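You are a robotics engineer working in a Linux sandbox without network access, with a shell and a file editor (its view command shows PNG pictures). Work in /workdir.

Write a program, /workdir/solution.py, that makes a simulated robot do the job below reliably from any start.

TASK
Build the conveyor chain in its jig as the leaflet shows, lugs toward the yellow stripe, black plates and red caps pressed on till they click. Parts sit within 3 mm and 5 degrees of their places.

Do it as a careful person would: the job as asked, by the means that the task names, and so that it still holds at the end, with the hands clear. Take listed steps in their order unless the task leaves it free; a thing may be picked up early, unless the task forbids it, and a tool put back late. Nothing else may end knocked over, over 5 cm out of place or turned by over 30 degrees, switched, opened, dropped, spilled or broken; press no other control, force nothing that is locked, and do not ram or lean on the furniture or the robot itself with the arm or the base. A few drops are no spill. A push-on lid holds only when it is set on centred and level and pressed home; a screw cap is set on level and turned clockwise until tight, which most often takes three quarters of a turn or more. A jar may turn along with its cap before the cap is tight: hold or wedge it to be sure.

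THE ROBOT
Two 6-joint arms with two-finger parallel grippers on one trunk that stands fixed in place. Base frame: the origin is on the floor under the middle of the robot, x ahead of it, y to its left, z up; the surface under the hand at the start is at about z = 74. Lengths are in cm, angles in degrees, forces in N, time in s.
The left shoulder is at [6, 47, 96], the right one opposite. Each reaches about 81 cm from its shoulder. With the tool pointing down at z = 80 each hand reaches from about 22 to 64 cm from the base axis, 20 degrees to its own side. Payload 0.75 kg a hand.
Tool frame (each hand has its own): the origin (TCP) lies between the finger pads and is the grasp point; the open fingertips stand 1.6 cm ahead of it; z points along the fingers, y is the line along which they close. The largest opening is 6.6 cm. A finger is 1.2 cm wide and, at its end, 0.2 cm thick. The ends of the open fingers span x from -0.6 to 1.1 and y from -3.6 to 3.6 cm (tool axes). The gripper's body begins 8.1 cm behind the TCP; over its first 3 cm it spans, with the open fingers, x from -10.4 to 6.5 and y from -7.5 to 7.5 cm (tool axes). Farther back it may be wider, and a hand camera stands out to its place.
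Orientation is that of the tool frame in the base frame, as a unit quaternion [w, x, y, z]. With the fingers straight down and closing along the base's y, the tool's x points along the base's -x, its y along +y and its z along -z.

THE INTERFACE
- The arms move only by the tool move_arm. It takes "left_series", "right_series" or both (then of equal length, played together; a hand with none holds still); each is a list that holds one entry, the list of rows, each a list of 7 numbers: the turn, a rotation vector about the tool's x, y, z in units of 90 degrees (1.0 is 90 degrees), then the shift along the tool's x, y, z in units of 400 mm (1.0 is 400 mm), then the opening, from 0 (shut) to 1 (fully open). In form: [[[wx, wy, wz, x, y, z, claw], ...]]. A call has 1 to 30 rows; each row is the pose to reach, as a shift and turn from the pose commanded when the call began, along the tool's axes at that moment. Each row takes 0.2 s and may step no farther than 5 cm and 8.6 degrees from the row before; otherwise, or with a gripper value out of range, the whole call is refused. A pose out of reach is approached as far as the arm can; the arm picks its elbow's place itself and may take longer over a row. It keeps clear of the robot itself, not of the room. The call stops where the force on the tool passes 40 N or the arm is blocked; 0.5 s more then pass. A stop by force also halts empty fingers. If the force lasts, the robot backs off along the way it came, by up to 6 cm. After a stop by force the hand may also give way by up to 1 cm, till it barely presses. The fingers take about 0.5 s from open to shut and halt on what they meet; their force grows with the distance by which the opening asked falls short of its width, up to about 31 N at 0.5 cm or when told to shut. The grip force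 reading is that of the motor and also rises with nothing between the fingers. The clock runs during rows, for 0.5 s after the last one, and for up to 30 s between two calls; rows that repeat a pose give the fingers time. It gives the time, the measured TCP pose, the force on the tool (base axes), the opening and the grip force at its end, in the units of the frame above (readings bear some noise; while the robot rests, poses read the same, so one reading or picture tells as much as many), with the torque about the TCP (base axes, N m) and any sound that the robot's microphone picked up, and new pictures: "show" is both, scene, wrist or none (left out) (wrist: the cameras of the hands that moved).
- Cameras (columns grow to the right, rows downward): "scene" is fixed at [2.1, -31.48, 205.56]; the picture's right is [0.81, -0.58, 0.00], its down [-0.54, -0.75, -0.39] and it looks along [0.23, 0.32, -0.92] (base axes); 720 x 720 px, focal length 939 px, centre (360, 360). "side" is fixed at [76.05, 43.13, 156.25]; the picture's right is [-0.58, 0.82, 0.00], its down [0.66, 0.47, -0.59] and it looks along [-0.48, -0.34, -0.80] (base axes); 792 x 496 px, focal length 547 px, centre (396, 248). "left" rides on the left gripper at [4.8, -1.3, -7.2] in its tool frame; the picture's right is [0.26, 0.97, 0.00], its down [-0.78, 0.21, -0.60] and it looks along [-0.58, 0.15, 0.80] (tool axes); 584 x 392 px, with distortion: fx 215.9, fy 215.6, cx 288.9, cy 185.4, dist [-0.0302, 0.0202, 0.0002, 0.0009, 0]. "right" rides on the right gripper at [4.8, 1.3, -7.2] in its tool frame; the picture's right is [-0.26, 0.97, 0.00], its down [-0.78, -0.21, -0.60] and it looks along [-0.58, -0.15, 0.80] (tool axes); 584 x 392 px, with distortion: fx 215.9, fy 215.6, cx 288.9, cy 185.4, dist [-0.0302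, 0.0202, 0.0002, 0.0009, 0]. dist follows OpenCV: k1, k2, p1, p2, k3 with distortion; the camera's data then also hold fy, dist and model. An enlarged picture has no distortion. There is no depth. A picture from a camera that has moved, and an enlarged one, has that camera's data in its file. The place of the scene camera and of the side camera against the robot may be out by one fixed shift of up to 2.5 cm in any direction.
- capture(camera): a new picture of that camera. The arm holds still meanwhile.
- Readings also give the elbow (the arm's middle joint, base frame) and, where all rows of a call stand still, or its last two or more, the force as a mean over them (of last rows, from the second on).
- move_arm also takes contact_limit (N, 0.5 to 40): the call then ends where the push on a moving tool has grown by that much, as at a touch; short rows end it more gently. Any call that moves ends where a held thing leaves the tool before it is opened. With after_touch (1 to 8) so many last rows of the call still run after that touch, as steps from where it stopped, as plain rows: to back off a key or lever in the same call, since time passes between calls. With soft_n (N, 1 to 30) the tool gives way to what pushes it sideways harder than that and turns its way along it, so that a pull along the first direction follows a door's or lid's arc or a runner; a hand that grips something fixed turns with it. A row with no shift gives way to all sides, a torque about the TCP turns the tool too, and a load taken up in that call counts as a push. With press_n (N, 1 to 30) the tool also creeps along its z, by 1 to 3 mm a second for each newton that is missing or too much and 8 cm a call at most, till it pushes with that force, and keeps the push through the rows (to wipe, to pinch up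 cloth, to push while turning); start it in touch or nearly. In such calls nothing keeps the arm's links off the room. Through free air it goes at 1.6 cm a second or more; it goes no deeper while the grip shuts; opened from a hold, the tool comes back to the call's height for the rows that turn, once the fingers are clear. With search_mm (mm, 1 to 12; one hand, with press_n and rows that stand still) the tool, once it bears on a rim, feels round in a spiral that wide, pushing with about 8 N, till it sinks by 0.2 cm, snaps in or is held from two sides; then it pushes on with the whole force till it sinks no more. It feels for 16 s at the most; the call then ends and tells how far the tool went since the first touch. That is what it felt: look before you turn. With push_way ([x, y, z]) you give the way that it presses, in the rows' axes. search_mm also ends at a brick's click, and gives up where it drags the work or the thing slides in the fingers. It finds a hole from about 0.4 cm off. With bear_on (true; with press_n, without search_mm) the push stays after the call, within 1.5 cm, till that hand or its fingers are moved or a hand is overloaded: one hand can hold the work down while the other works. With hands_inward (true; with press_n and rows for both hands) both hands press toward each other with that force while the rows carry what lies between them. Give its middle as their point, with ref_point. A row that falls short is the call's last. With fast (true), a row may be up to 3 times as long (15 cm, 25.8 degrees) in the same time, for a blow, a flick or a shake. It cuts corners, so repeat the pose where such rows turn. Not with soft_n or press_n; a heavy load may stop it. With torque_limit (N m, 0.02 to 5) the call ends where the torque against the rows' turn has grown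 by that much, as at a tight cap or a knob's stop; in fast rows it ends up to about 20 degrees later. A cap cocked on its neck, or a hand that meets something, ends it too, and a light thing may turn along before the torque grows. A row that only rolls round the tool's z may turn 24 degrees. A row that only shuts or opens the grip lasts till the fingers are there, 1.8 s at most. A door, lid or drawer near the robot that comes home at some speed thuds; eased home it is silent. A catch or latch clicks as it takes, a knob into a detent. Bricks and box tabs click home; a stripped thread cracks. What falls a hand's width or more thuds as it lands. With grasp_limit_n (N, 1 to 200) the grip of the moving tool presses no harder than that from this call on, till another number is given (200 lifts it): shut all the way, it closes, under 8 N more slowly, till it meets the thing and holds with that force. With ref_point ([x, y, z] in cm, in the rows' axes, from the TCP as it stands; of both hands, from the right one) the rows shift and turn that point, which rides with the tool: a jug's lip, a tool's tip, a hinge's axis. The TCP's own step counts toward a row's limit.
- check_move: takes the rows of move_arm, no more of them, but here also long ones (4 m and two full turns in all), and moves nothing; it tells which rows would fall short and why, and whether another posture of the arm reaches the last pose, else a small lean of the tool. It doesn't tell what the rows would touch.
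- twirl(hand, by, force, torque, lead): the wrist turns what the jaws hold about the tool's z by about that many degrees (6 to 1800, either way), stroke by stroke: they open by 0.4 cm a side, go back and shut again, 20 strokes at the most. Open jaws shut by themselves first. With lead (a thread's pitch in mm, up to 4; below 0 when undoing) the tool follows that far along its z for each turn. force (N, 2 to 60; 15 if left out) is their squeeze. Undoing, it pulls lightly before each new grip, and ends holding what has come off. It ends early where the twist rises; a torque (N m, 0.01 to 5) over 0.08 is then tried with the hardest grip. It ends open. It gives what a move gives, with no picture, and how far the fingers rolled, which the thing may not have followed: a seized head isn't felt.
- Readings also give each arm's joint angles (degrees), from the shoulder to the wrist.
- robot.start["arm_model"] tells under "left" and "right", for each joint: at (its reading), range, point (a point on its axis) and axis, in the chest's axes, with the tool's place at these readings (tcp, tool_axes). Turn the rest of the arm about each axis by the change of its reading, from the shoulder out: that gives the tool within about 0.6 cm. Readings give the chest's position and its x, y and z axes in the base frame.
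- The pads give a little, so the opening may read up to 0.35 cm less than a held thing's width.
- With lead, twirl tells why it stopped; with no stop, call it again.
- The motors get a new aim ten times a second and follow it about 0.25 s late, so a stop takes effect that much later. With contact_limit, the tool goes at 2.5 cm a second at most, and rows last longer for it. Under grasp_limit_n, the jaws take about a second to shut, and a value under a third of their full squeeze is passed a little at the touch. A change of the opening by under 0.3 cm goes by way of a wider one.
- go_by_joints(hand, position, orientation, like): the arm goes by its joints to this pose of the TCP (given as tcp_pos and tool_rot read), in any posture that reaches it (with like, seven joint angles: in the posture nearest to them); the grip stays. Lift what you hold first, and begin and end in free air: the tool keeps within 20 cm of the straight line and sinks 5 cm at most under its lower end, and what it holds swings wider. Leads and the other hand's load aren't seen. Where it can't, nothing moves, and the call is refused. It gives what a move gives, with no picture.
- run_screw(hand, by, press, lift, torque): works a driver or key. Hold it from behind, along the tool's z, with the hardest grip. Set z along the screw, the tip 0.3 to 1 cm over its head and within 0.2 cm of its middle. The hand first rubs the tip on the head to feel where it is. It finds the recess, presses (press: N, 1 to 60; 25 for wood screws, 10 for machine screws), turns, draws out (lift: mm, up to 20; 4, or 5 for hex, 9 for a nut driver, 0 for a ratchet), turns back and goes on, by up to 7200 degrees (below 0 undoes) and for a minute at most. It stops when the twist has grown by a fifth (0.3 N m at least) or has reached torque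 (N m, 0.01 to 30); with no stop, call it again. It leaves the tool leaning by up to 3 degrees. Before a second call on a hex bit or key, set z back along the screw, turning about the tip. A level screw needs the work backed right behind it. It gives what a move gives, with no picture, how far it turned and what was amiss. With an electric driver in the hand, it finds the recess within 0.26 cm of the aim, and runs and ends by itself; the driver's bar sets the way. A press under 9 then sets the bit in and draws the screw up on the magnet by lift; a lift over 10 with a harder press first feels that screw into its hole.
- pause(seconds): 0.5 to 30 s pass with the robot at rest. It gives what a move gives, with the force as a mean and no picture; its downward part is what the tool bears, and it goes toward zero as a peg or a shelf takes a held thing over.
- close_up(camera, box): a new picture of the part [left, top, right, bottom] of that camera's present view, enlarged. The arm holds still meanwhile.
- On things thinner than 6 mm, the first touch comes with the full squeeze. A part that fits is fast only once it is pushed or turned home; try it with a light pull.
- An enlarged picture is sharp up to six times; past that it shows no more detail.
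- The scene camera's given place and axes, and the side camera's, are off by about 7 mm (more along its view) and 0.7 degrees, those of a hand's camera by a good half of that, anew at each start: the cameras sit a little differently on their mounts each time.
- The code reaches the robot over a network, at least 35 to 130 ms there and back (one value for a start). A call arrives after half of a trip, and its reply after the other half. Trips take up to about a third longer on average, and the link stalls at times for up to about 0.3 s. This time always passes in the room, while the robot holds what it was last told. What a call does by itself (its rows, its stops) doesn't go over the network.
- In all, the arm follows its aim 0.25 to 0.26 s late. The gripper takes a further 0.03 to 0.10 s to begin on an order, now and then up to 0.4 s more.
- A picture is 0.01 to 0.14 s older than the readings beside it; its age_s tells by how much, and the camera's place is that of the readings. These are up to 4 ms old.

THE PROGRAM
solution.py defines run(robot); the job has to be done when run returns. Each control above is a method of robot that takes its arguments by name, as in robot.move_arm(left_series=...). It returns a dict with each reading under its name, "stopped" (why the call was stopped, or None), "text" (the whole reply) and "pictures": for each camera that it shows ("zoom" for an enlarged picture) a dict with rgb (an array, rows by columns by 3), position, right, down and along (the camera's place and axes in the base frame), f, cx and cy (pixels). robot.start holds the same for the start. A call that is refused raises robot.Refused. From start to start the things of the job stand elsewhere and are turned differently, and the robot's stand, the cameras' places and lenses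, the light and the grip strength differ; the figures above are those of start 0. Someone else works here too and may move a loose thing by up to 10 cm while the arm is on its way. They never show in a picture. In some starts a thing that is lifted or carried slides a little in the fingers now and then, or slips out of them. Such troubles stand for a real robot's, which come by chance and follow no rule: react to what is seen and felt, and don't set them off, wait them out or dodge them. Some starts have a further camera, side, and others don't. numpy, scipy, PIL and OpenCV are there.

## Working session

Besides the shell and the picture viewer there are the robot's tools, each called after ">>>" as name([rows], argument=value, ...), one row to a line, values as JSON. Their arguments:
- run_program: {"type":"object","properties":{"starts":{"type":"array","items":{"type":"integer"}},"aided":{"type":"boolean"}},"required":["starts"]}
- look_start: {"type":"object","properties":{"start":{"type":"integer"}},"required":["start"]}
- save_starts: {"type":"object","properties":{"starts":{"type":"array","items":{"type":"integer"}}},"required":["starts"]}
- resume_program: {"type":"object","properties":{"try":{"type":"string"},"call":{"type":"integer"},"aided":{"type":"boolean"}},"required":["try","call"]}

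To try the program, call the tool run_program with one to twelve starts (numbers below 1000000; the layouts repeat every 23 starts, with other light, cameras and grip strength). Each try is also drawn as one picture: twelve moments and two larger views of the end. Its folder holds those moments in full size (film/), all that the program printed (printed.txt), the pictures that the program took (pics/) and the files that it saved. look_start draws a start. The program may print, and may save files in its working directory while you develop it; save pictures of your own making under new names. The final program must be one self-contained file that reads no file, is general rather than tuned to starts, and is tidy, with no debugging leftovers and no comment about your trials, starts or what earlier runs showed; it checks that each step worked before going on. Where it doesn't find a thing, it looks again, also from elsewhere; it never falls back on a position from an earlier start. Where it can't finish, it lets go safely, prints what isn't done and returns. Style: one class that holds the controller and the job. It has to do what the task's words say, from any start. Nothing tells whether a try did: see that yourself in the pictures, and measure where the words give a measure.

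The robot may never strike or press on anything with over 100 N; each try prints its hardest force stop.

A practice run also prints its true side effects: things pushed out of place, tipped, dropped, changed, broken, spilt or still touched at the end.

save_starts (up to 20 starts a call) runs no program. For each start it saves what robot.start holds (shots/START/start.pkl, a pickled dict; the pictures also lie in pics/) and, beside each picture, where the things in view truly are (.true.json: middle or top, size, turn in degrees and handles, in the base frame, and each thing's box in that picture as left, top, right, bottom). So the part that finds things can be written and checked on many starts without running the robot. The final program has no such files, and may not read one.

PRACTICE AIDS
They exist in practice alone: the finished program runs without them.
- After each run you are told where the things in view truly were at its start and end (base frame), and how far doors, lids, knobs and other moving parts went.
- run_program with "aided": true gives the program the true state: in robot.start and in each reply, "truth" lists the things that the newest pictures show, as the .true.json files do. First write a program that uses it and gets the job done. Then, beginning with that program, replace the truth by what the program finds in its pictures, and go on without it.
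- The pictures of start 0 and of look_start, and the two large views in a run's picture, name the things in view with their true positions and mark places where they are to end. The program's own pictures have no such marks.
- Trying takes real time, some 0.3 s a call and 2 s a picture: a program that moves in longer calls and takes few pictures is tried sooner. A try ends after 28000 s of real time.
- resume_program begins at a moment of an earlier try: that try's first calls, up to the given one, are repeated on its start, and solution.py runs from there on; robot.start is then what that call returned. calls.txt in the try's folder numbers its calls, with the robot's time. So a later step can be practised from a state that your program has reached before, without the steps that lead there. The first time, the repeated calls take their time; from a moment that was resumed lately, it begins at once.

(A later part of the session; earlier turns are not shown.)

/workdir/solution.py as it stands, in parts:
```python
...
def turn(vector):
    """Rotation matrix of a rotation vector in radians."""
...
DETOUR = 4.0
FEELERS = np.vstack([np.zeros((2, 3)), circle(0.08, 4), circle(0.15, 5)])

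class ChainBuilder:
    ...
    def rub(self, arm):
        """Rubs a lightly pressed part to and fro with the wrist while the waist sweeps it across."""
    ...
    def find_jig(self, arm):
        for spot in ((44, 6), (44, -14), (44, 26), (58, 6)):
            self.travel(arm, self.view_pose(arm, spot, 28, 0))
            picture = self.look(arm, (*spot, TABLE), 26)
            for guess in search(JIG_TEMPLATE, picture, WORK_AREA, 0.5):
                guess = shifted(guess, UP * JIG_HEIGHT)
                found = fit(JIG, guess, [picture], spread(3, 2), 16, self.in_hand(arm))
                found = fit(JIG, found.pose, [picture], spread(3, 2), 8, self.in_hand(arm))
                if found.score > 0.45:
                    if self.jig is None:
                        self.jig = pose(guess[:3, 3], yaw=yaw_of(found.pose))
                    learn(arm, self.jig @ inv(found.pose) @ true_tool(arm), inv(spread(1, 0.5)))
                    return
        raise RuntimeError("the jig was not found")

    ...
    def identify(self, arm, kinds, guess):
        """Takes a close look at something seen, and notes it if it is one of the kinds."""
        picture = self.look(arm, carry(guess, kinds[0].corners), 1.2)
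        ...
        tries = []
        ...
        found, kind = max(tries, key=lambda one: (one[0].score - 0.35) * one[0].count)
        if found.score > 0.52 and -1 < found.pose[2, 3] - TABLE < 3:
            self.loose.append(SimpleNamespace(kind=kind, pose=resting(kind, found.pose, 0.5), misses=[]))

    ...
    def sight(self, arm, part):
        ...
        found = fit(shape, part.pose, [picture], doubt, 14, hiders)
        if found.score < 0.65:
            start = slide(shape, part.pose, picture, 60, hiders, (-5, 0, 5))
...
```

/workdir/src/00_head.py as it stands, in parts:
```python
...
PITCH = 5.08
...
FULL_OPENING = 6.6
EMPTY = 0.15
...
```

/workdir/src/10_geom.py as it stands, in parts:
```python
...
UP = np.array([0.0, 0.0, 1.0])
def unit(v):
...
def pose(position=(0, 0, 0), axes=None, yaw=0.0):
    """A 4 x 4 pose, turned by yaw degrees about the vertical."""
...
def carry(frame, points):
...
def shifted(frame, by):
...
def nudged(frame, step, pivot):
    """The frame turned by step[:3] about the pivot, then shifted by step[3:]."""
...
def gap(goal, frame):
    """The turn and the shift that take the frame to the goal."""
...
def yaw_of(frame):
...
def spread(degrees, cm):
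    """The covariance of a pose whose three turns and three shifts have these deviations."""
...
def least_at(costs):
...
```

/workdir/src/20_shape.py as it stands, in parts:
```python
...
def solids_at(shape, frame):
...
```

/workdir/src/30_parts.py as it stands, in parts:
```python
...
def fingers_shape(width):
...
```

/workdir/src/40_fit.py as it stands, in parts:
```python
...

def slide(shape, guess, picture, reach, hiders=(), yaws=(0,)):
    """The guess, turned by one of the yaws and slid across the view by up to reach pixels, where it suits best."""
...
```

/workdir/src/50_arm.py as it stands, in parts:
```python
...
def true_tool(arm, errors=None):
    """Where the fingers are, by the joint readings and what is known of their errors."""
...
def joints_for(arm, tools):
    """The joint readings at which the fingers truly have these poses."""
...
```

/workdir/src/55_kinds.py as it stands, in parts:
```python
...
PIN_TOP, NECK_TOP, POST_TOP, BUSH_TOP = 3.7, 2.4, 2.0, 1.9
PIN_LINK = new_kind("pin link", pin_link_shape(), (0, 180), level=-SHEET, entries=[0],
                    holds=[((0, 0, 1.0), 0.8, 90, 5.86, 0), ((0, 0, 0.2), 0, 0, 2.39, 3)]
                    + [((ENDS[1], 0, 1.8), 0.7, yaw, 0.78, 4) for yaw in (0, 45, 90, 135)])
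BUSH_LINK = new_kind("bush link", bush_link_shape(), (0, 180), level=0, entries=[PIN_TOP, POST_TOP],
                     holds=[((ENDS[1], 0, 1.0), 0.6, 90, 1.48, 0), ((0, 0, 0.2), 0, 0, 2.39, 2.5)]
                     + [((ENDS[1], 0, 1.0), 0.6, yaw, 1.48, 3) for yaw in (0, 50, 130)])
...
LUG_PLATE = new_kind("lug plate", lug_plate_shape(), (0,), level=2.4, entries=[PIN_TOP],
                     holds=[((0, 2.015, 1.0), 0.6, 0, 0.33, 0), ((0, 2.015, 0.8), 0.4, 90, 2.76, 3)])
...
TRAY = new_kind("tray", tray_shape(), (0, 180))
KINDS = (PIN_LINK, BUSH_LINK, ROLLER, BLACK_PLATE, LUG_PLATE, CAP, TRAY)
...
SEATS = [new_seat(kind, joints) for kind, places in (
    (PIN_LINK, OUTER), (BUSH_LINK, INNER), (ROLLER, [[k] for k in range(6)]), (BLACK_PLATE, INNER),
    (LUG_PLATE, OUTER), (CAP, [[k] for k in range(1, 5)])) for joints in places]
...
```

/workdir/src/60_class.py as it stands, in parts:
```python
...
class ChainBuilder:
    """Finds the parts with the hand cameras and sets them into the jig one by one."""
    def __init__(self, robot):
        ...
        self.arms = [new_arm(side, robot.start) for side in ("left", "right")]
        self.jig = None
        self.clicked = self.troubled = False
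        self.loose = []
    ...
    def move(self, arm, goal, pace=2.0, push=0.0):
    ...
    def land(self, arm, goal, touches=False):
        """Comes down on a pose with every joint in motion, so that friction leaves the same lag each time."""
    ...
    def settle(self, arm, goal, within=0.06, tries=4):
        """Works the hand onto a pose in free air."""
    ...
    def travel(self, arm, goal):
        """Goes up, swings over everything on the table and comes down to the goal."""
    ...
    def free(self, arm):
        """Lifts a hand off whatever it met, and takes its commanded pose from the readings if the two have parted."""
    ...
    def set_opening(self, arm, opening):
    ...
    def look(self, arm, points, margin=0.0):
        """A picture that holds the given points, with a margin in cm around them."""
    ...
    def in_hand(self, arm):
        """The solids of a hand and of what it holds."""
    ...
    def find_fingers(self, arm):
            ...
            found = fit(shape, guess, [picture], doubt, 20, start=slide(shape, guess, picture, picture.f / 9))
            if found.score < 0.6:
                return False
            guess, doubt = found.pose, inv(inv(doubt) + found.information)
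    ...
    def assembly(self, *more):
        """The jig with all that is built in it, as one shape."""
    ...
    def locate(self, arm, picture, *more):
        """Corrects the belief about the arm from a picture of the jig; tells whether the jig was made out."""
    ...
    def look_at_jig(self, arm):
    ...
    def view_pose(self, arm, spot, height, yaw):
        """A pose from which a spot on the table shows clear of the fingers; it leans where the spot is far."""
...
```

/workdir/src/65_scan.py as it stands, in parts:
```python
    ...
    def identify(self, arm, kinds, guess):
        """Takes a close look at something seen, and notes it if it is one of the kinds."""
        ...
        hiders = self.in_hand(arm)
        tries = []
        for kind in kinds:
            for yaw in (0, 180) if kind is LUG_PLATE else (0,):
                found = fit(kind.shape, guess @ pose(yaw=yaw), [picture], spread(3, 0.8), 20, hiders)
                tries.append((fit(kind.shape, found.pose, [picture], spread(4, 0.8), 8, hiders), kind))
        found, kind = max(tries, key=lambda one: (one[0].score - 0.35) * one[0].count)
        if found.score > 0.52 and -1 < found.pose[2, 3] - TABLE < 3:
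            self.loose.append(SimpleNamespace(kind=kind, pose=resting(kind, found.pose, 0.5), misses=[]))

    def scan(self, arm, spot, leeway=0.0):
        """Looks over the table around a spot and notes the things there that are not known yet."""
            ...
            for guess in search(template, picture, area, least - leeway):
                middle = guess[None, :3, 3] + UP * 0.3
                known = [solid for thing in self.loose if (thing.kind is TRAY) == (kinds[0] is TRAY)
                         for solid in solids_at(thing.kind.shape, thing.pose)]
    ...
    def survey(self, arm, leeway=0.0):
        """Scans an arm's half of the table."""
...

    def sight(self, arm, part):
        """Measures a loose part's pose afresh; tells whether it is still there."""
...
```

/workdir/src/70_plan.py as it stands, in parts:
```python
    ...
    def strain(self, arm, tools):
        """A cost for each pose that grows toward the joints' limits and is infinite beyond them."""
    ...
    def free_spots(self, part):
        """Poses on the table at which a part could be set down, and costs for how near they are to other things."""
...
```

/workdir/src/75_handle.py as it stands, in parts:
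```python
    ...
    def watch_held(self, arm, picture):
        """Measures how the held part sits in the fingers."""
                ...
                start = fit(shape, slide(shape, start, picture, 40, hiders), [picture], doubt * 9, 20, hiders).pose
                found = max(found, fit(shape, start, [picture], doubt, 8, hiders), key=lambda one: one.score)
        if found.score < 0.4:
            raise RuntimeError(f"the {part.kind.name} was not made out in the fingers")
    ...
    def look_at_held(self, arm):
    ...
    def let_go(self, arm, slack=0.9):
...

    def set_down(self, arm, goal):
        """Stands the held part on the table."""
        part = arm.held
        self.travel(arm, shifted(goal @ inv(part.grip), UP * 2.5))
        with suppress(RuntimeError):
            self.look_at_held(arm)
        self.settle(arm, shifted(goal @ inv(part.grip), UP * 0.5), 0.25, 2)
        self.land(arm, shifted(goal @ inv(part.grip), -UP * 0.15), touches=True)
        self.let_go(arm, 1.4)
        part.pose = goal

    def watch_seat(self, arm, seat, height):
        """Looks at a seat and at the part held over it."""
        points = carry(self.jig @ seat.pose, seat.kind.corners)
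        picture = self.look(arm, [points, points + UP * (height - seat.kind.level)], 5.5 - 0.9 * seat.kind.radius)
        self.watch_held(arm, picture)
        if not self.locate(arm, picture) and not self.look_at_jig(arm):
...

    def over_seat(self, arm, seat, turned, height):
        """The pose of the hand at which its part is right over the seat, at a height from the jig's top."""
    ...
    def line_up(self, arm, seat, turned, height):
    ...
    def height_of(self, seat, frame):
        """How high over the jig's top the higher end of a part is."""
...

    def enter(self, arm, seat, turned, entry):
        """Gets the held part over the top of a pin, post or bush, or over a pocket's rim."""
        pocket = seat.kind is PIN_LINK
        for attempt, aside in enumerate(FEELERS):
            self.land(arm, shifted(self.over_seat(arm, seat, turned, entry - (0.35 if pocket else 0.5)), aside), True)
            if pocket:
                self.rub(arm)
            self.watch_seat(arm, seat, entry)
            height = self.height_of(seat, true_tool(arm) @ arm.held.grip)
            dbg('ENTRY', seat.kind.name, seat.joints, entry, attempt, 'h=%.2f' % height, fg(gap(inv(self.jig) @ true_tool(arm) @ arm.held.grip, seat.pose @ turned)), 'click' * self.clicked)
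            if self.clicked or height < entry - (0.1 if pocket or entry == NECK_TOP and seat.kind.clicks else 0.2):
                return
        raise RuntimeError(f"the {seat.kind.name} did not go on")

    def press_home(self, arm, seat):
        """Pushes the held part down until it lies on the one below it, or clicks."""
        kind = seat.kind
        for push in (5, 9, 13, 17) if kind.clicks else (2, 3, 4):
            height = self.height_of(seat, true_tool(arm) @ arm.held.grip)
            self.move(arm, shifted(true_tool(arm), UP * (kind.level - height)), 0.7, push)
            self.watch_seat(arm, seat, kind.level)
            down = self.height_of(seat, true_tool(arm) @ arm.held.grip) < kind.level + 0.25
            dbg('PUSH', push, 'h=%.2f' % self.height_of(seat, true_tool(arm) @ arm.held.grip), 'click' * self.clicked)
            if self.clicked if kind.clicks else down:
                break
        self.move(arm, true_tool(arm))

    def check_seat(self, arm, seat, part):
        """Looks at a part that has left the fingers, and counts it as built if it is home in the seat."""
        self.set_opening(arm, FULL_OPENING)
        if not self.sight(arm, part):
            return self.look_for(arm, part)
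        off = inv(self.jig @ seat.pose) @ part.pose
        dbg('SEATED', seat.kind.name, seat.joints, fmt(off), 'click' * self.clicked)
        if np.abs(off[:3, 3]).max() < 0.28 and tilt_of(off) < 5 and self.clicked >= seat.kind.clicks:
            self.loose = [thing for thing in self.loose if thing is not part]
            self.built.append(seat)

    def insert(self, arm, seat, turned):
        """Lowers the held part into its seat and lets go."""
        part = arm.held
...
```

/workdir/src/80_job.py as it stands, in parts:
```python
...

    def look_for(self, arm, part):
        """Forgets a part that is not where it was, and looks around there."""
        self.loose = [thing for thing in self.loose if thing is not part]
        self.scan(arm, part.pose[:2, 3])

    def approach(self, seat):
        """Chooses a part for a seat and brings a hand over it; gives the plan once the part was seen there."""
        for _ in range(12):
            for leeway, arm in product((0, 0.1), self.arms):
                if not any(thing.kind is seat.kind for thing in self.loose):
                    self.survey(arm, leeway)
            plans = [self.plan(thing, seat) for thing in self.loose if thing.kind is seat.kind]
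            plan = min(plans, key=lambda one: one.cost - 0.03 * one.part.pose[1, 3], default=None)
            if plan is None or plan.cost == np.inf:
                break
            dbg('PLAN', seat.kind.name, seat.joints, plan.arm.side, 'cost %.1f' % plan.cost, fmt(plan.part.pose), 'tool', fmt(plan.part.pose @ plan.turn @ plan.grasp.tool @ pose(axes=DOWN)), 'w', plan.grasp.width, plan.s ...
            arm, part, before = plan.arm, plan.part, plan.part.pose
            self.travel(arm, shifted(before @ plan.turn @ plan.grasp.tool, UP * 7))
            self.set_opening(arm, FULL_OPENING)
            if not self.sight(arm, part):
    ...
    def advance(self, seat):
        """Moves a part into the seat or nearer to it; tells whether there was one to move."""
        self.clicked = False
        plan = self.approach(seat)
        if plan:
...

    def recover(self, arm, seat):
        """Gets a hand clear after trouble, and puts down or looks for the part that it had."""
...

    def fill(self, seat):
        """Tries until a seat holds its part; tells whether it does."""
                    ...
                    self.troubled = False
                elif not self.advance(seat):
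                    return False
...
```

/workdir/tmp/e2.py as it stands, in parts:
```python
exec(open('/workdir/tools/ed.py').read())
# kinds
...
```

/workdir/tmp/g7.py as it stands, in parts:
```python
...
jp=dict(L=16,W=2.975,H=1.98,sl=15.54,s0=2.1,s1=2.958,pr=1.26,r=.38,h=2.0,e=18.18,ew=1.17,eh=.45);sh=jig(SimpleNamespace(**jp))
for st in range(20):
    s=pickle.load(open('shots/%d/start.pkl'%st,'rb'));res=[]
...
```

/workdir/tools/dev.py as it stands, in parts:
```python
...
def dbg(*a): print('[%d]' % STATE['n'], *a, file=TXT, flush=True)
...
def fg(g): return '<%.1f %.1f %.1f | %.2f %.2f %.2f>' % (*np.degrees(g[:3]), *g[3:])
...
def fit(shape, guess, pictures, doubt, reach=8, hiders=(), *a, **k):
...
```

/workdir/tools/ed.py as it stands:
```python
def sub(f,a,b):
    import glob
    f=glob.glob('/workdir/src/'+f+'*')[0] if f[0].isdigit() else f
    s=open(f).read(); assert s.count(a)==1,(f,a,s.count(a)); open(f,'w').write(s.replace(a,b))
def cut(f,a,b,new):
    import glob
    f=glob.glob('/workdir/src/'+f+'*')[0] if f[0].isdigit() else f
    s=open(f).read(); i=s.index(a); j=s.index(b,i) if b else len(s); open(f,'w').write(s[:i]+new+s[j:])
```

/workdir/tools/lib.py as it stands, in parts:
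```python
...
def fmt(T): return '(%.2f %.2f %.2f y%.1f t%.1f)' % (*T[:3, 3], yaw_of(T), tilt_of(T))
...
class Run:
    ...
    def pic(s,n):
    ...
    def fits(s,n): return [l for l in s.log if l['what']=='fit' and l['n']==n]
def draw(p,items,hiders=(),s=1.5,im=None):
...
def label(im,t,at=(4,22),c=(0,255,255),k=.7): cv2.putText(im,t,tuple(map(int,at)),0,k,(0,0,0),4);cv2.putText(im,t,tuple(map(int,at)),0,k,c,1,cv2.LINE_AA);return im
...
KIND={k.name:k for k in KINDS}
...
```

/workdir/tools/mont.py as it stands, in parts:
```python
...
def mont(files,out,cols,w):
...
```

```bash
cd /workdir && cat > tmp/e3.py <<'EOF'
exec(open('/workdir/tools/ed.py').read())
sub('75','''                found = max(found, fit(shape, start, [picture], doubt, 8, hiders), key=lambda one: one.score)
''','''                found = better(found, fit(shape, start, [picture], doubt, 8, hiders))
''')
sub('75','''            if found.score < 0.6:
                start = nudged''','''            if found.score < 0.55:
                start = nudged''')
sub('65','''            found = max(found, fit(shape, start, [picture], doubt, 8, hiders), key=lambda one: one.score)
''','''            found = better(found, fit(shape, start, [picture], doubt, 8, hiders))
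''')
sub('40','''def slide(shape''','''def better(expected, other):
    """The expected fit, unless the other is clearly better."""
    return other if other.score > expected.score + 0.12 else expected


def slide(shape''')
cut('75','    def set_down','    def watch_seat','''    def set_down(self, arm, goal):
        """Lowers the held part until it stands on the table, and lets go."""
        part = arm.held
        self.travel(arm, shifted(goal @ inv(part.grip), UP * 3.5))
        with suppress(RuntimeError):
            self.look_at_held(arm)
        tool = goal @ inv(part.grip)
        self.settle(arm, shifted(tool, UP * 1.5), 0.25, 2)
        for rise in (0.7, -0.15):
            self.land(arm, shifted(tool, UP * rise), touches=True)
            if true_tool(arm)[2, 3] > tool[2, 3] + rise + 0.3:
                break
        self.let_go(arm, 1.4)
        part.pose = goal

''')
cut('75','    def watch_seat','    def over_seat','''    def look_at_seat(self, arm, seat, height):
        points = carry(self.jig @ seat.pose, seat.kind.corners)
        return self.look(arm, [points, points + UP * (height - seat.kind.level)], 5.5 - 0.9 * seat.kind.radius)

    def watch_seat(self, arm, seat, height):
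        """Looks at a seat and at the part held over it; gives how far the part is below that height."""
        picture = self.look_at_seat(arm, seat, height)
        self.watch_held(arm, picture)
        if not self.locate(arm, picture) and not self.look_at_jig(arm):
            raise RuntimeError("the jig was not made out")
        return height - self.height_of(seat, true_tool(arm) @ arm.held.grip)

''')
cut('75','    def enter',None,'''    def enter(self, arm, seat, turned, entry):
        """Gets the held part over the top of a pin, post or bush, or over a pocket's rim."""
        pocket = seat.kind is PIN_LINK
        for attempt, aside in enumerate(FEELERS):
            goal = self.over_seat(arm, seat, turned, entry - (0.35 if pocket else 0.5))
            # A link that is on its pin already can only swing about it to find the post.
            step = np.r_[0, 0, aside[0] / PITCH, 0, 0, 0] if entry == POST_TOP else np.r_[0, 0, 0, aside]
            self.land(arm, nudged(goal, step, goal[:3, 3]), touches=True)
            if pocket:
                self.rub(arm)
            depth = self.watch_seat(arm, seat, entry)
            if 0.08 < depth < 0.25 and not self.clicked:
                dbg('MORE %.2f' % depth)
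                self.move(arm, shifted(true_tool(arm), -UP * 0.3), push=1.5)
                depth = self.watch_seat(arm, seat, entry)
            dbg('ENTRY', seat.kind.name, seat.joints, entry, attempt, 'h=%.2f' % (entry - depth), fg(gap(inv(self.jig) @ true_tool(arm) @ arm.held.grip, seat.pose @ turned)), 'click' * self.clicked)
            if self.clicked or depth > (0.1 if pocket else 0.22):
                return
            self.settle(arm, self.over_seat(arm, seat, turned, entry + 0.3), 0.1, 2)
        raise RuntimeError(f"the {seat.kind.name} did not go on")

    def press_home(self, arm, seat):
        """Pushes the held part down until it lies on the one below it, or clicks."""
        kind = seat.kind
        depth = kind.level - self.height_of(seat, true_tool(arm) @ arm.held.grip)
        for push in (5, 9, 13, 17) if kind.clicks else (2, 3, 4):
            self.move(arm, shifted(true_tool(arm), UP * depth), 0.7, push)
            depth = self.watch_seat(arm, seat, kind.level)
            dbg('PUSH', push, 'h=%.2f' % (kind.level - depth), 'click' * self.clicked)
            if self.clicked if kind.clicks else depth > -0.25:
                break

    def shows(self, arm, seat):
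        """Tells whether a picture shows a part at home in the seat."""
        picture = self.look_at_seat(arm, seat, seat.kind.level)
        self.locate(arm, picture, seat)
        shrunk = [(planes + (0, 0, 0, 0.09), corners) for planes, corners in solids_at(self.assembly(), self.jig)]
        found = fit(seat.kind.shape, self.jig @ seat.pose, [picture], spread(0.3, 0.02), 4, self.in_hand(arm) + shrunk)
        dbg('SEATED', seat.kind.name, seat.joints, '%.2f' % found.score, found.count, 'click' * self.clicked)
        return found.count > 50 and found.score > (0.62 if seat.kind is PIN_LINK else 0.47)

    def check_seat(self, arm, seat):
        """Tells whether a part that the hand has just left over the seat is at home there."""
        self.set_opening(arm, FULL_OPENING)
        if seat.kind.clicks:
            dbg('NOTE shows' if not self.shows(arm, seat) else '')
            return self.clicked
        if self.shows(arm, seat):
            return True
        self.travel(arm, self.view_pose(arm, (self.jig @ seat.pose)[:2, 3], 11, -40 * arm.sign))
        return self.look_at_jig(arm) and self.shows(arm, seat)

    def leave(self, arm, seat):
        """Lets go of a part in the jig, and counts it as built if it is home."""
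        part = arm.held
        with suppress(RuntimeError):
            self.move(arm, true_tool(arm))
        self.let_go(arm)
        self.move(arm, shifted(true_tool(arm), UP * 3.5))
        if self.check_seat(arm, seat):
            self.loose = [thing for thing in self.loose if thing is not part]
            self.built.append(seat)

    def insert(self, arm, seat, turned):
        """Lowers the held part into its seat and lets go."""
        self.travel(arm, self.over_seat(arm, seat, turned, seat.entries[0] + 2))
        self.look_at_jig(arm)
        self.watch_seat(arm, seat, seat.entries[0] + 2)
        self.line_up(arm, seat, turned, seat.entries[0] + 0.4)
        self.clicked = False
        for entry in seat.entries:
            self.enter(arm, seat, turned, entry)
        self.press_home(arm, seat)
        self.leave(arm, seat)

''')
cut('80','    def recover','    def fill','''    def put_aside(self, arm):
        """Sets the held part down at the nearest free spot."""
        part = arm.held
        spots, near = self.free_spots(part)
        tools = spots[:, None] @ part.kind.turns @ inv(part.grip)
        costs = self.strain(arm, tools) + 0.01 * norm(joints_for(arm, tools) - arm.joints, axis=-1) + near[:, None]
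        self.set_down(arm, tools[least_at(costs)] @ part.grip)

    def recover(self, arm, seat):
        """Gets a hand clear after trouble, and leaves, puts down or looks for the part that it had."""
        part = arm.held
        place = part and (inv(self.jig) @ true_tool(arm) @ part.grip)[:3, 3]
        over_seat = part and norm(place[:2] - seat.pose[:2, 3]) < 1
        if over_seat and (arm.width < EMPTY or self.clicked or place[2] < seat.entries[0] - 0.5):
            return self.leave(arm, seat)
        if part and arm.width < EMPTY:
            self.let_go(arm)
        if not arm.parked:
            self.free(arm)
        if arm.held:
            self.put_aside(arm)
        elif part:
            self.look_for(arm, part)

''')
sub('80','''        for _ in range(12):
            try:''','''        for _ in range(16):
            try:''')
EOF
python3 tmp/e3.py
```

```text
(no output)
```

```bash
cd /workdir && cat > tmp/b4.py <<'EOF'
exec(open('/workdir/tools/lib.py').read())
ims=[]
for s in range(1,9):
    R=Run('018:%d'%s);out=[];junk=0
    for n,l in R.pics.items():
        if not l['who'].startswith('identify') or n>130: continue
        F=R.fits(n)[1::2];b=max(F,key=lambda f:(f['score']-.35)*f['count'])
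        if b['score']<.52: junk+=1;continue
        if F[0]['name']=='bush link':
            out.append('%d:%.2f/%d,%.2f/%d'%(n,F[0]['score'],F[0]['count'],F[1]['score'],F[1]['count']))
            if b['name']=='black plate' and (s in(2,8) or b['score']<.75 or b['count']<110):
                p=R.pic(n);ims.append(label(draw(p,[(KIND[b['name']].shape,b['pose'])]),'%d %d %.2f %.2f'%(s,n,F[0]['score'],b['score'])))
    print(s,junk,' '.join(out))
mont(ims[:20],'/workdir/tmp/a.jpg',5,380)
EOF
python3 tmp/b4.py
```

```text
1 11 65:0.70/295,0.70/123 71:0.30/280,0.84/123 80:0.29/308,0.84/122 85:0.39/308,0.88/124 86:0.61/308,0.64/121 93:0.63/308,0.69/123
2 22 74:0.40/308,0.94/124 87:0.29/275,0.87/124 94:0.37/308,0.90/124 95:0.26/300,0.86/123 98:0.66/308,0.83/122 99:0.35/224,0.85/87 103:0.63/308,0.85/121
3 10 69:0.64/286,0.68/123 79:0.30/308,0.83/123 80:0.33/308,0.83/123 84:0.45/284,0.89/122 89:0.64/301,0.69/123 90:0.60/296,0.71/124
4 15 71:0.68/284,0.67/124 75:0.24/285,0.83/122 86:0.31/300,0.90/123 87:0.39/284,0.85/123 94:0.63/284,0.81/123 97:0.65/307,0.78/122
5 15 72:0.32/169,0.90/80 80:0.31/300,0.81/124 84:0.29/300,0.90/123 89:0.60/308,0.72/123 94:0.63/308,0.76/122 95:0.57/308,0.78/122
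6 6 67:0.67/280,0.68/124 72:0.30/303,0.84/123 77:0.33/284,0.91/115 81:0.45/284,0.93/121 82:0.67/302,0.72/124 86:0.67/308,0.81/123
7 23 78:0.64/303,0.73/123 91:0.33/284,0.86/124 92:0.33/308,0.81/124 98:0.32/308,0.88/123 104:0.67/305,0.72/123 105:0.65/308,0.80/123
8 28 74:0.61/308,0.75/122 79:0.43/286,0.66/123 87:0.29/297,0.89/123 88:0.21/285,0.73/124 95:0.32/284,0.79/123 103:0.44/284,0.94/119 109:0.65/308,0.73/122
```

View /workdir/tmp/a.jpg

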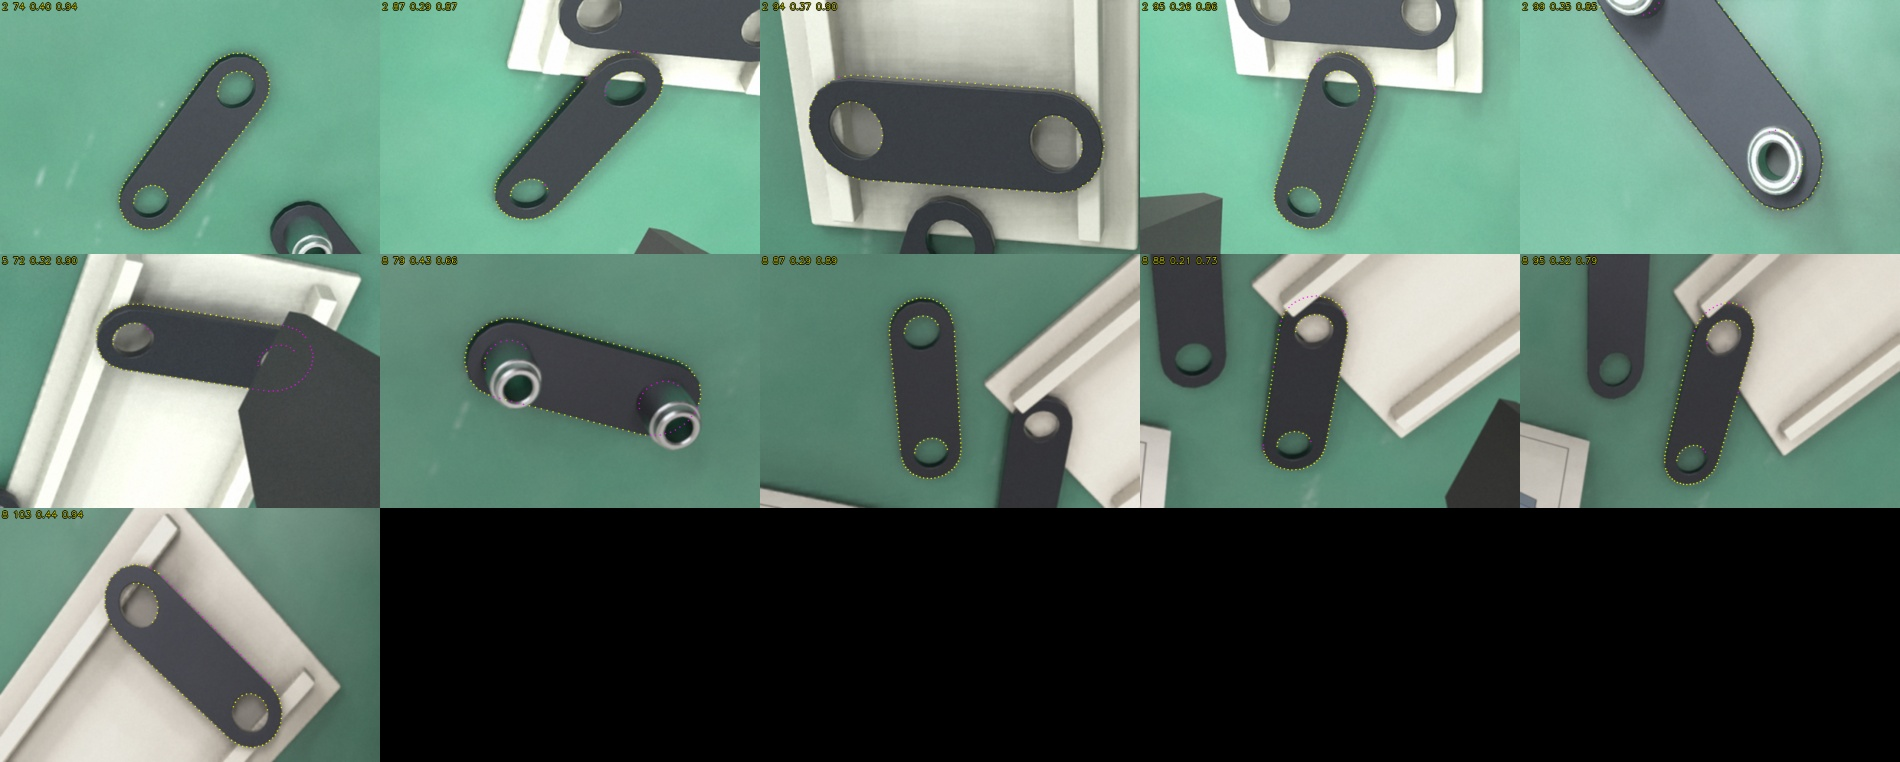

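```bash
cd /workdir && cat > tmp/e4.py <<'EOF'
exec(open('/workdir/tools/ed.py').read())
cut('65','        tries = []','        if found.score > 0.52','''        tries = []
        for reach in (20, 12):
            for kind, yaw in product(kinds, (0, 180)):
                if yaw == 0 or kind is LUG_PLATE:
                    found = fit(kind.shape, guess @ pose(yaw=yaw), [picture], spread(3, 0.8), reach, hiders)
                    tries.append((fit(kind.shape, found.pose, [picture], spread(4, 0.8), 8, hiders), kind))
            found, kind = max(tries, key=lambda one: (one[0].score - 0.3) * one[0].count)
            guess = pose(found.pose[:3, 3], yaw=yaw_of(found.pose))
''')
sub('65','''                middle = guess[None, :3, 3] + UP * 0.3
''','''                middle = guess[None, :3, 3] + UP * template.height
                middle += 2 * unit(middle - picture.camera[:3, 3])
''')
sub('65','''    def sight(self''','''    def look_for(self, arm, part):
        """Forgets a part that is not where it was, and looks around there."""
        self.loose = [thing for thing in self.loose if thing is not part]
        self.scan(arm, part.pose[:2, 3])

    def parts_of(self, kind):
        return [thing for thing in self.loose if thing.kind is kind]

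    def seek(self, kind):
        """Looks for a missing part: among the things of which there seem to be too many, and then all over."""
        for thing in self.loose:
            needed = sum(seat.kind is thing.kind for seat in SEATS[len(self.built):])
            if not self.parts_of(kind) and thing.kind is not TRAY and len(self.parts_of(thing.kind)) > needed:
                self.look_for(min(self.arms, key=lambda arm: norm(arm.shoulder - thing.pose[:3, 3])), thing)
        for leeway, arm in product((0, 0.1), self.arms):
            if not self.parts_of(kind):
                self.survey(arm, leeway)

    def sight(self''')
cut('80','    def look_for','    def approach','')
cut('80','            for leeway, arm in','            plan = min(','''            self.seek(seat.kind)
            parts = self.parts_of(seat.kind)
            on_jig = [part for part in parts if (np.abs(inv(self.jig) @ part.pose)[:2, 3] < (16, 3)).all()]
            plans = [self.plan(part, seat) for part in on_jig or parts]
''')
cut('75','    def check_seat','    def insert','''    def leave(self, arm):
        """Lets go of a part in the jig and lifts the hand off it."""
        with suppress(RuntimeError):
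            self.move(arm, true_tool(arm))
        self.placed = arm, arm.held
        self.let_go(arm)
        self.move(arm, shifted(true_tool(arm), UP * 3.5))

    def check_seat(self, seat):
        """Counts the part that was left in the jig as built if it has clicked home or is seen at home."""
        arm, part = self.placed
        self.set_opening(arm, FULL_OPENING)
        dbg('NOTE shows' if seat.kind.clicks and not self.shows(arm, seat) else '')
        home = self.clicked if seat.kind.clicks else self.shows(arm, seat)
        if not home and not seat.kind.clicks:
            self.travel(arm, self.view_pose(arm, (self.jig @ seat.pose)[:2, 3], 11, -40 * arm.sign))
            home = self.look_at_jig(arm) and self.shows(arm, seat)
        self.placed, self.clicked = None, False
        if home:
            self.loose = [thing for thing in self.loose if thing is not part]
            self.built.append(seat)

''')
sub('75','self.leave(arm, seat)','self.leave(arm)')
sub('80','self.leave(arm, seat)','self.leave(arm)')
sub('80','''        self.clicked = False
        plan = self.approach''','''        plan = self.approach''')
sub('80','''                elif not self.advance(seat):''','''                elif self.placed:
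                    self.check_seat(seat)
                elif not self.advance(seat):''')
sub('80','range(16)','range(20)')
sub('60','''        self.jig = None
''','''        self.jig = self.placed = None
''')
s=open('/workdir/sm').read()
i=s.index("            v=[float(x)");j=s.index("        elif t=='ENTRY'")
open('/workdir/sm','w').write(s[:i]+"""            v=float(re.findall(r'-?\\d+\\.\\d+',r)[0]);out.append('ok' if v>.55 else 'seat%.2f'%v)
"""+s[j:])
EOF
python3 tmp/e4.py; cat > tmp/b5.py <<'EOF'
exec(open('/workdir/tools/lib.py').read())
for s in range(1,9):
    R=Run('018:%d'%s);job=ChainBuilder.__new__(ChainBuilder);job.loose=[]
    for n,l in R.pics.items():
        if not l['who'].startswith('identify') or n>112: continue
        F=R.fits(n);p=R.pic(n);job.look=lambda *a:p;job.in_hand=lambda a:solids_at(fingers_shape(l['width']),p.tool)
        job.identify(None,[KIND[k] for k in dict.fromkeys(f['name'] for f in F)],F[0]['guess'])
    print(s,[len(job.parts_of(k)) for k in KINDS])
EOF
python3 tmp/b5.py; echo 'SEATS[:] = SEATS[:3]' > tmp/three.py; ./mk tmp/three.py
```

```text
1 [2, 3, 6, 3, 2, 4, 2]
2 [2, 3, 6, 4, 3, 4, 2]
3 [2, 3, 6, 3, 2, 4, 2]
4 [2, 3, 6, 3, 2, 4, 2]
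5 [2, 3, 6, 3, 2, 4, 2]
6 [2, 3, 6, 3, 2, 4, 2]
7 [2, 3, 6, 3, 2, 4, 2]
8 [2, 3, 6, 4, 2, 4, 2]
```

```bash
cd /workdir && cat > tmp/b5.py <<'EOF'
exec(open('/workdir/tools/lib.py').read())
import collections
_fit=fit;LAST=[]
def fit(*a,**k):
    f=_fit(*a,**k);LAST.append((a[0],f));return f
D=collections.defaultdict(list);ims=[]
for s in range(1,9):
    R=Run('018:%d'%s);job=ChainBuilder.__new__(ChainBuilder);job.loose=[]
    for n,l in R.pics.items():
        if not l['who'].startswith('identify') or n>112: continue
        F=R.fits(n);p=R.pic(n);job.look=lambda *a:p;job.in_hand=lambda a:solids_at(fingers_shape(l['width']),p.tool);LAST.clear();k0=len(job.loose)
        job.identify(None,[KIND[k] for k in dict.fromkeys(f['name'] for f in F)],F[0]['guess'])
        if len(job.loose)>k0:
            t=job.loose[-1];sc=max(f.score for sh,f in LAST[1::2] if sh is t.kind.shape);D[t.kind.name].append(round(sc,2))
            if sc<.62 and t.kind is not BUSH_LINK: ims.append(label(draw(p,[(t.kind.shape,t.pose)]),'%d %d %.2f'%(s,n,sc)))
for k,v in D.items(): print(k,sorted(v)[:8],np.median(v))
mont(ims[:10],'/workdir/tmp/a.jpg',5,380)
EOF
python3 tmp/b5.py
```

```text
roller [0.76, 0.78, 0.91, 0.91, 0.92, 0.92, 0.92, 0.92] 0.94
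lug plate [0.54, 0.62, 0.7, 0.74, 0.78, 0.78, 0.79, 0.84] 0.85
tray [0.82, 0.83, 0.85, 0.9, 0.9, 0.9, 0.9, 0.91] 0.915
cap [0.82, 0.85, 0.85, 0.85, 0.85, 0.86, 0.86, 0.87] 0.89
pin link [0.77, 0.81, 0.84, 0.84, 0.84, 0.85, 0.85, 0.86] 0.86
bush link [0.58, 0.6, 0.6, 0.61, 0.61, 0.63, 0.63, 0.63] 0.645
black plate [0.73, 0.79, 0.81, 0.81, 0.83, 0.83, 0.83, 0.84] 0.865
```

View /workdir/tmp/a.jpg

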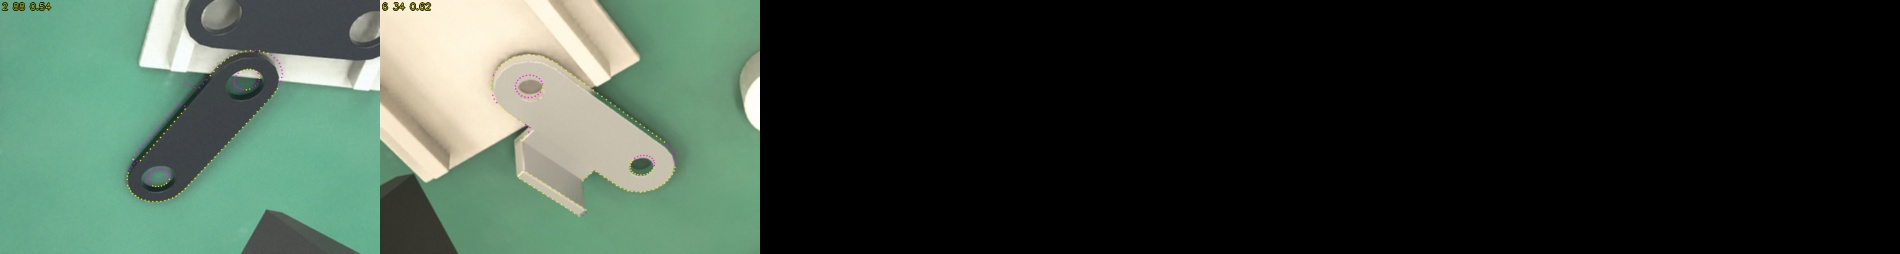

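>>> run_program(starts=[10], aided=true)

```text
start 10: the program ran to its end; ended at 198 s after 173 calls; force stops 0; side effects: none; picture: runs/019_start10/film.png
truly, at the start (base frame, cm): pin link middle [58.3, 30.5, 76.1], turned 169.0 degrees; lug plate middle [39.8, -17.4, 76.4], turned -89.0 degrees; pin link middle [42.0, 2.0, 76.1], turned 87.0 degrees; lug plate middle [52.6, -17.3, 75.4], turned 179.0 degrees; bush link middle [36.8, 52.1, 75.2], turned -83.0 degrees; bush link middle [37.4, 32.7, 75.2], turned -99.0 degrees; bush link middle [30.3, 35.2, 75.2], turned -104.0 degrees; white chain roller middle [31.3, 7.0, 74.8], turned 157.0 degrees; white chain roller middle [40.6, -30.0, 74.8], turned -48.0 degrees; white chain roller middle [39.2, 15.6, 74.8], turned -98.0 degrees; white chain roller middle [39.3, 24.1, 74.8], turned -6.0 degrees; white chain roller middle [60.5, 23.2, 74.8], turned -74.0 degrees; white chain roller middle [56.2, 7.0, 74.8], turned 115.0 degrees; red pin cap middle [30.0, 16.6, 74.6], turned -48.0 degrees; red pin cap middle [40.1, 19.9, 74.6], turned 100.0 degrees; red pin cap middle [41.3, 10.2, 74.6], turned -178.0 degrees
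truly, at the end (base frame, cm): pin link middle [47.2, 19.8, 77.7], turned 90.0 degrees; lug plate middle [39.8, -17.4, 76.4], turned -89.0 degrees; pin link middle [47.2, 9.6, 77.7], turned 90.0 degrees; lug plate middle [52.6, -17.3, 75.4], turned 179.0 degrees; bush link middle [47.2, 24.8, 77.2], turned -90.0 degrees; bush link middle [37.4, 32.7, 75.2], turned -99.0 degrees; bush link middle [30.3, 35.2, 75.2], turned -104.0 degrees; white chain roller middle [31.3, 7.0, 74.8], turned 157.0 degrees; white chain roller middle [40.6, -30.0, 74.8], turned -48.0 degrees; white chain roller middle [39.2, 15.6, 74.8], turned -98.0 degrees; white chain roller middle [39.3, 24.1, 74.8], turned -6.0 degrees; white chain roller middle [60.5, 23.2, 74.8], turned -74.0 degrees; white chain roller middle [56.2, 7.0, 74.8], turned 115.0 degrees; red pin cap middle [30.0, 16.6, 74.6], turned -48.0 degrees; red pin cap middle [40.1, 19.9, 74.6], turned 100.0 degrees; red pin cap middle [41.3, 10.2, 74.6], turned -178.0 degrees
built 3 calls 173 sim 198 real 216 cpu 22
```

```bash
cd /workdir && cat > tmp/e5.py <<'EOF'
exec(open('/workdir/tools/ed.py').read())
cut('65','        if found.score < 0.65:','        if found.score > 0.45:','''        for tilt in TILTS if part.kind.radius > 2 else TILTS[:1]:
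            if found.score < 0.75:
                start = slide(shape, part.pose @ pose(axes=turn(tilt)), picture, 60, hiders, (-5, 0, 5))
                start = fit(shape, start, [picture], doubt, 20, hiders).pose
                found = better(found, fit(shape, start, [picture], doubt, 8, hiders))
''')
sub('60','''FEELERS =''','''TILTS = np.radians([(0, 0, 0), (0, -8, 0), (0, 8, 0), (0, -17, 0), (0, 17, 0), (-12, 0, 0), (12, 0, 0)])
FEELERS =''')
sub('65','''        if found.score > 0.52 and''','''        if found.score > (0.52 if kind is BUSH_LINK else 0.57) and''')
EOF
python3 tmp/e5.py; ./mk; python3 -c "
import ast;ast.parse(open('/workdir/solution.py').read())"; cat > tmp/b6.py <<'EOF'
exec(open('/workdir/tools/lib.py').read())
R=Run('018:6');job=ChainBuilder.__new__(ChainBuilder)
for n,l in R.pics.items():
    if l['who'].startswith('sight<approach') and 530<n<745 or n==34:
        F=R.fits(n);p=R.pic(n);job.look=lambda *a:p;job.in_hand=lambda a:solids_at(fingers_shape(l['width']),p.tool)
        b=max(F,key=lambda f:f['score'])
        t=SimpleNamespace(kind=KIND[b['name']],pose=F[0]['guess'] if n>34 else b['pose']);t0=time.time();job.sight(None,t)
        print(n,t.kind.name,'%.2f'%b['score'],fmt(b['pose']),fmt(t.pose),'%.2f'%fit(t.kind.shape,t.pose,[p],spread(.1,.01),3,job.in_hand(0)).score,'%.1fs'%(time.time()-t0))
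EOF
python3 tmp/b6.py
```

```text
34 lug plate 0.62 (57.42 -15.90 75.64 y-155.8 t7.4) (57.41 -15.90 75.66 y-155.8 t7.5) 0.62 0.4s
542 black plate 0.88 (55.15 39.72 75.43 y-89.5 t4.5) (55.15 39.72 75.43 y-89.5 t4.5) 0.88 0.1s
587 black plate 0.95 (44.06 39.74 75.45 y-87.3 t2.5) (44.06 39.74 75.45 y-87.3 t2.5) 0.95 0.1s
616 black plate 0.75 (48.27 28.88 74.63 y81.0 t8.3) (48.27 28.88 74.63 y81.0 t8.3) 0.72 0.0s
647 lug plate 0.77 (45.12 -20.78 75.28 y-77.3 t1.2) (45.12 -20.78 75.28 y-77.3 t0.0) 0.72 0.0s
667 lug plate 0.91 (32.14 9.44 73.86 y-150.2 t0.2) (32.14 9.44 73.86 y-150.2 t0.0) 0.90 0.0s
698 lug plate 0.72 (58.47 -16.17 74.39 y-155.0 t3.4) (58.58 -16.12 74.28 y-155.0 t4.6) 0.86 0.1s
700 lug plate 0.85 (58.54 -16.10 74.26 y-155.0 t4.7) (58.54 -16.10 74.26 y-155.0 t4.7) 0.85 0.0s
716 lug plate 0.91 (32.28 9.32 73.90 y-120.4 t1.6) (32.28 9.32 73.90 y-120.4 t0.0) 0.89 0.0s
743 cap 0.87 (35.18 1.36 73.90 y5.2 t0.3) (35.18 1.36 73.90 y5.2 t0.0) 0.87 0.1s
```

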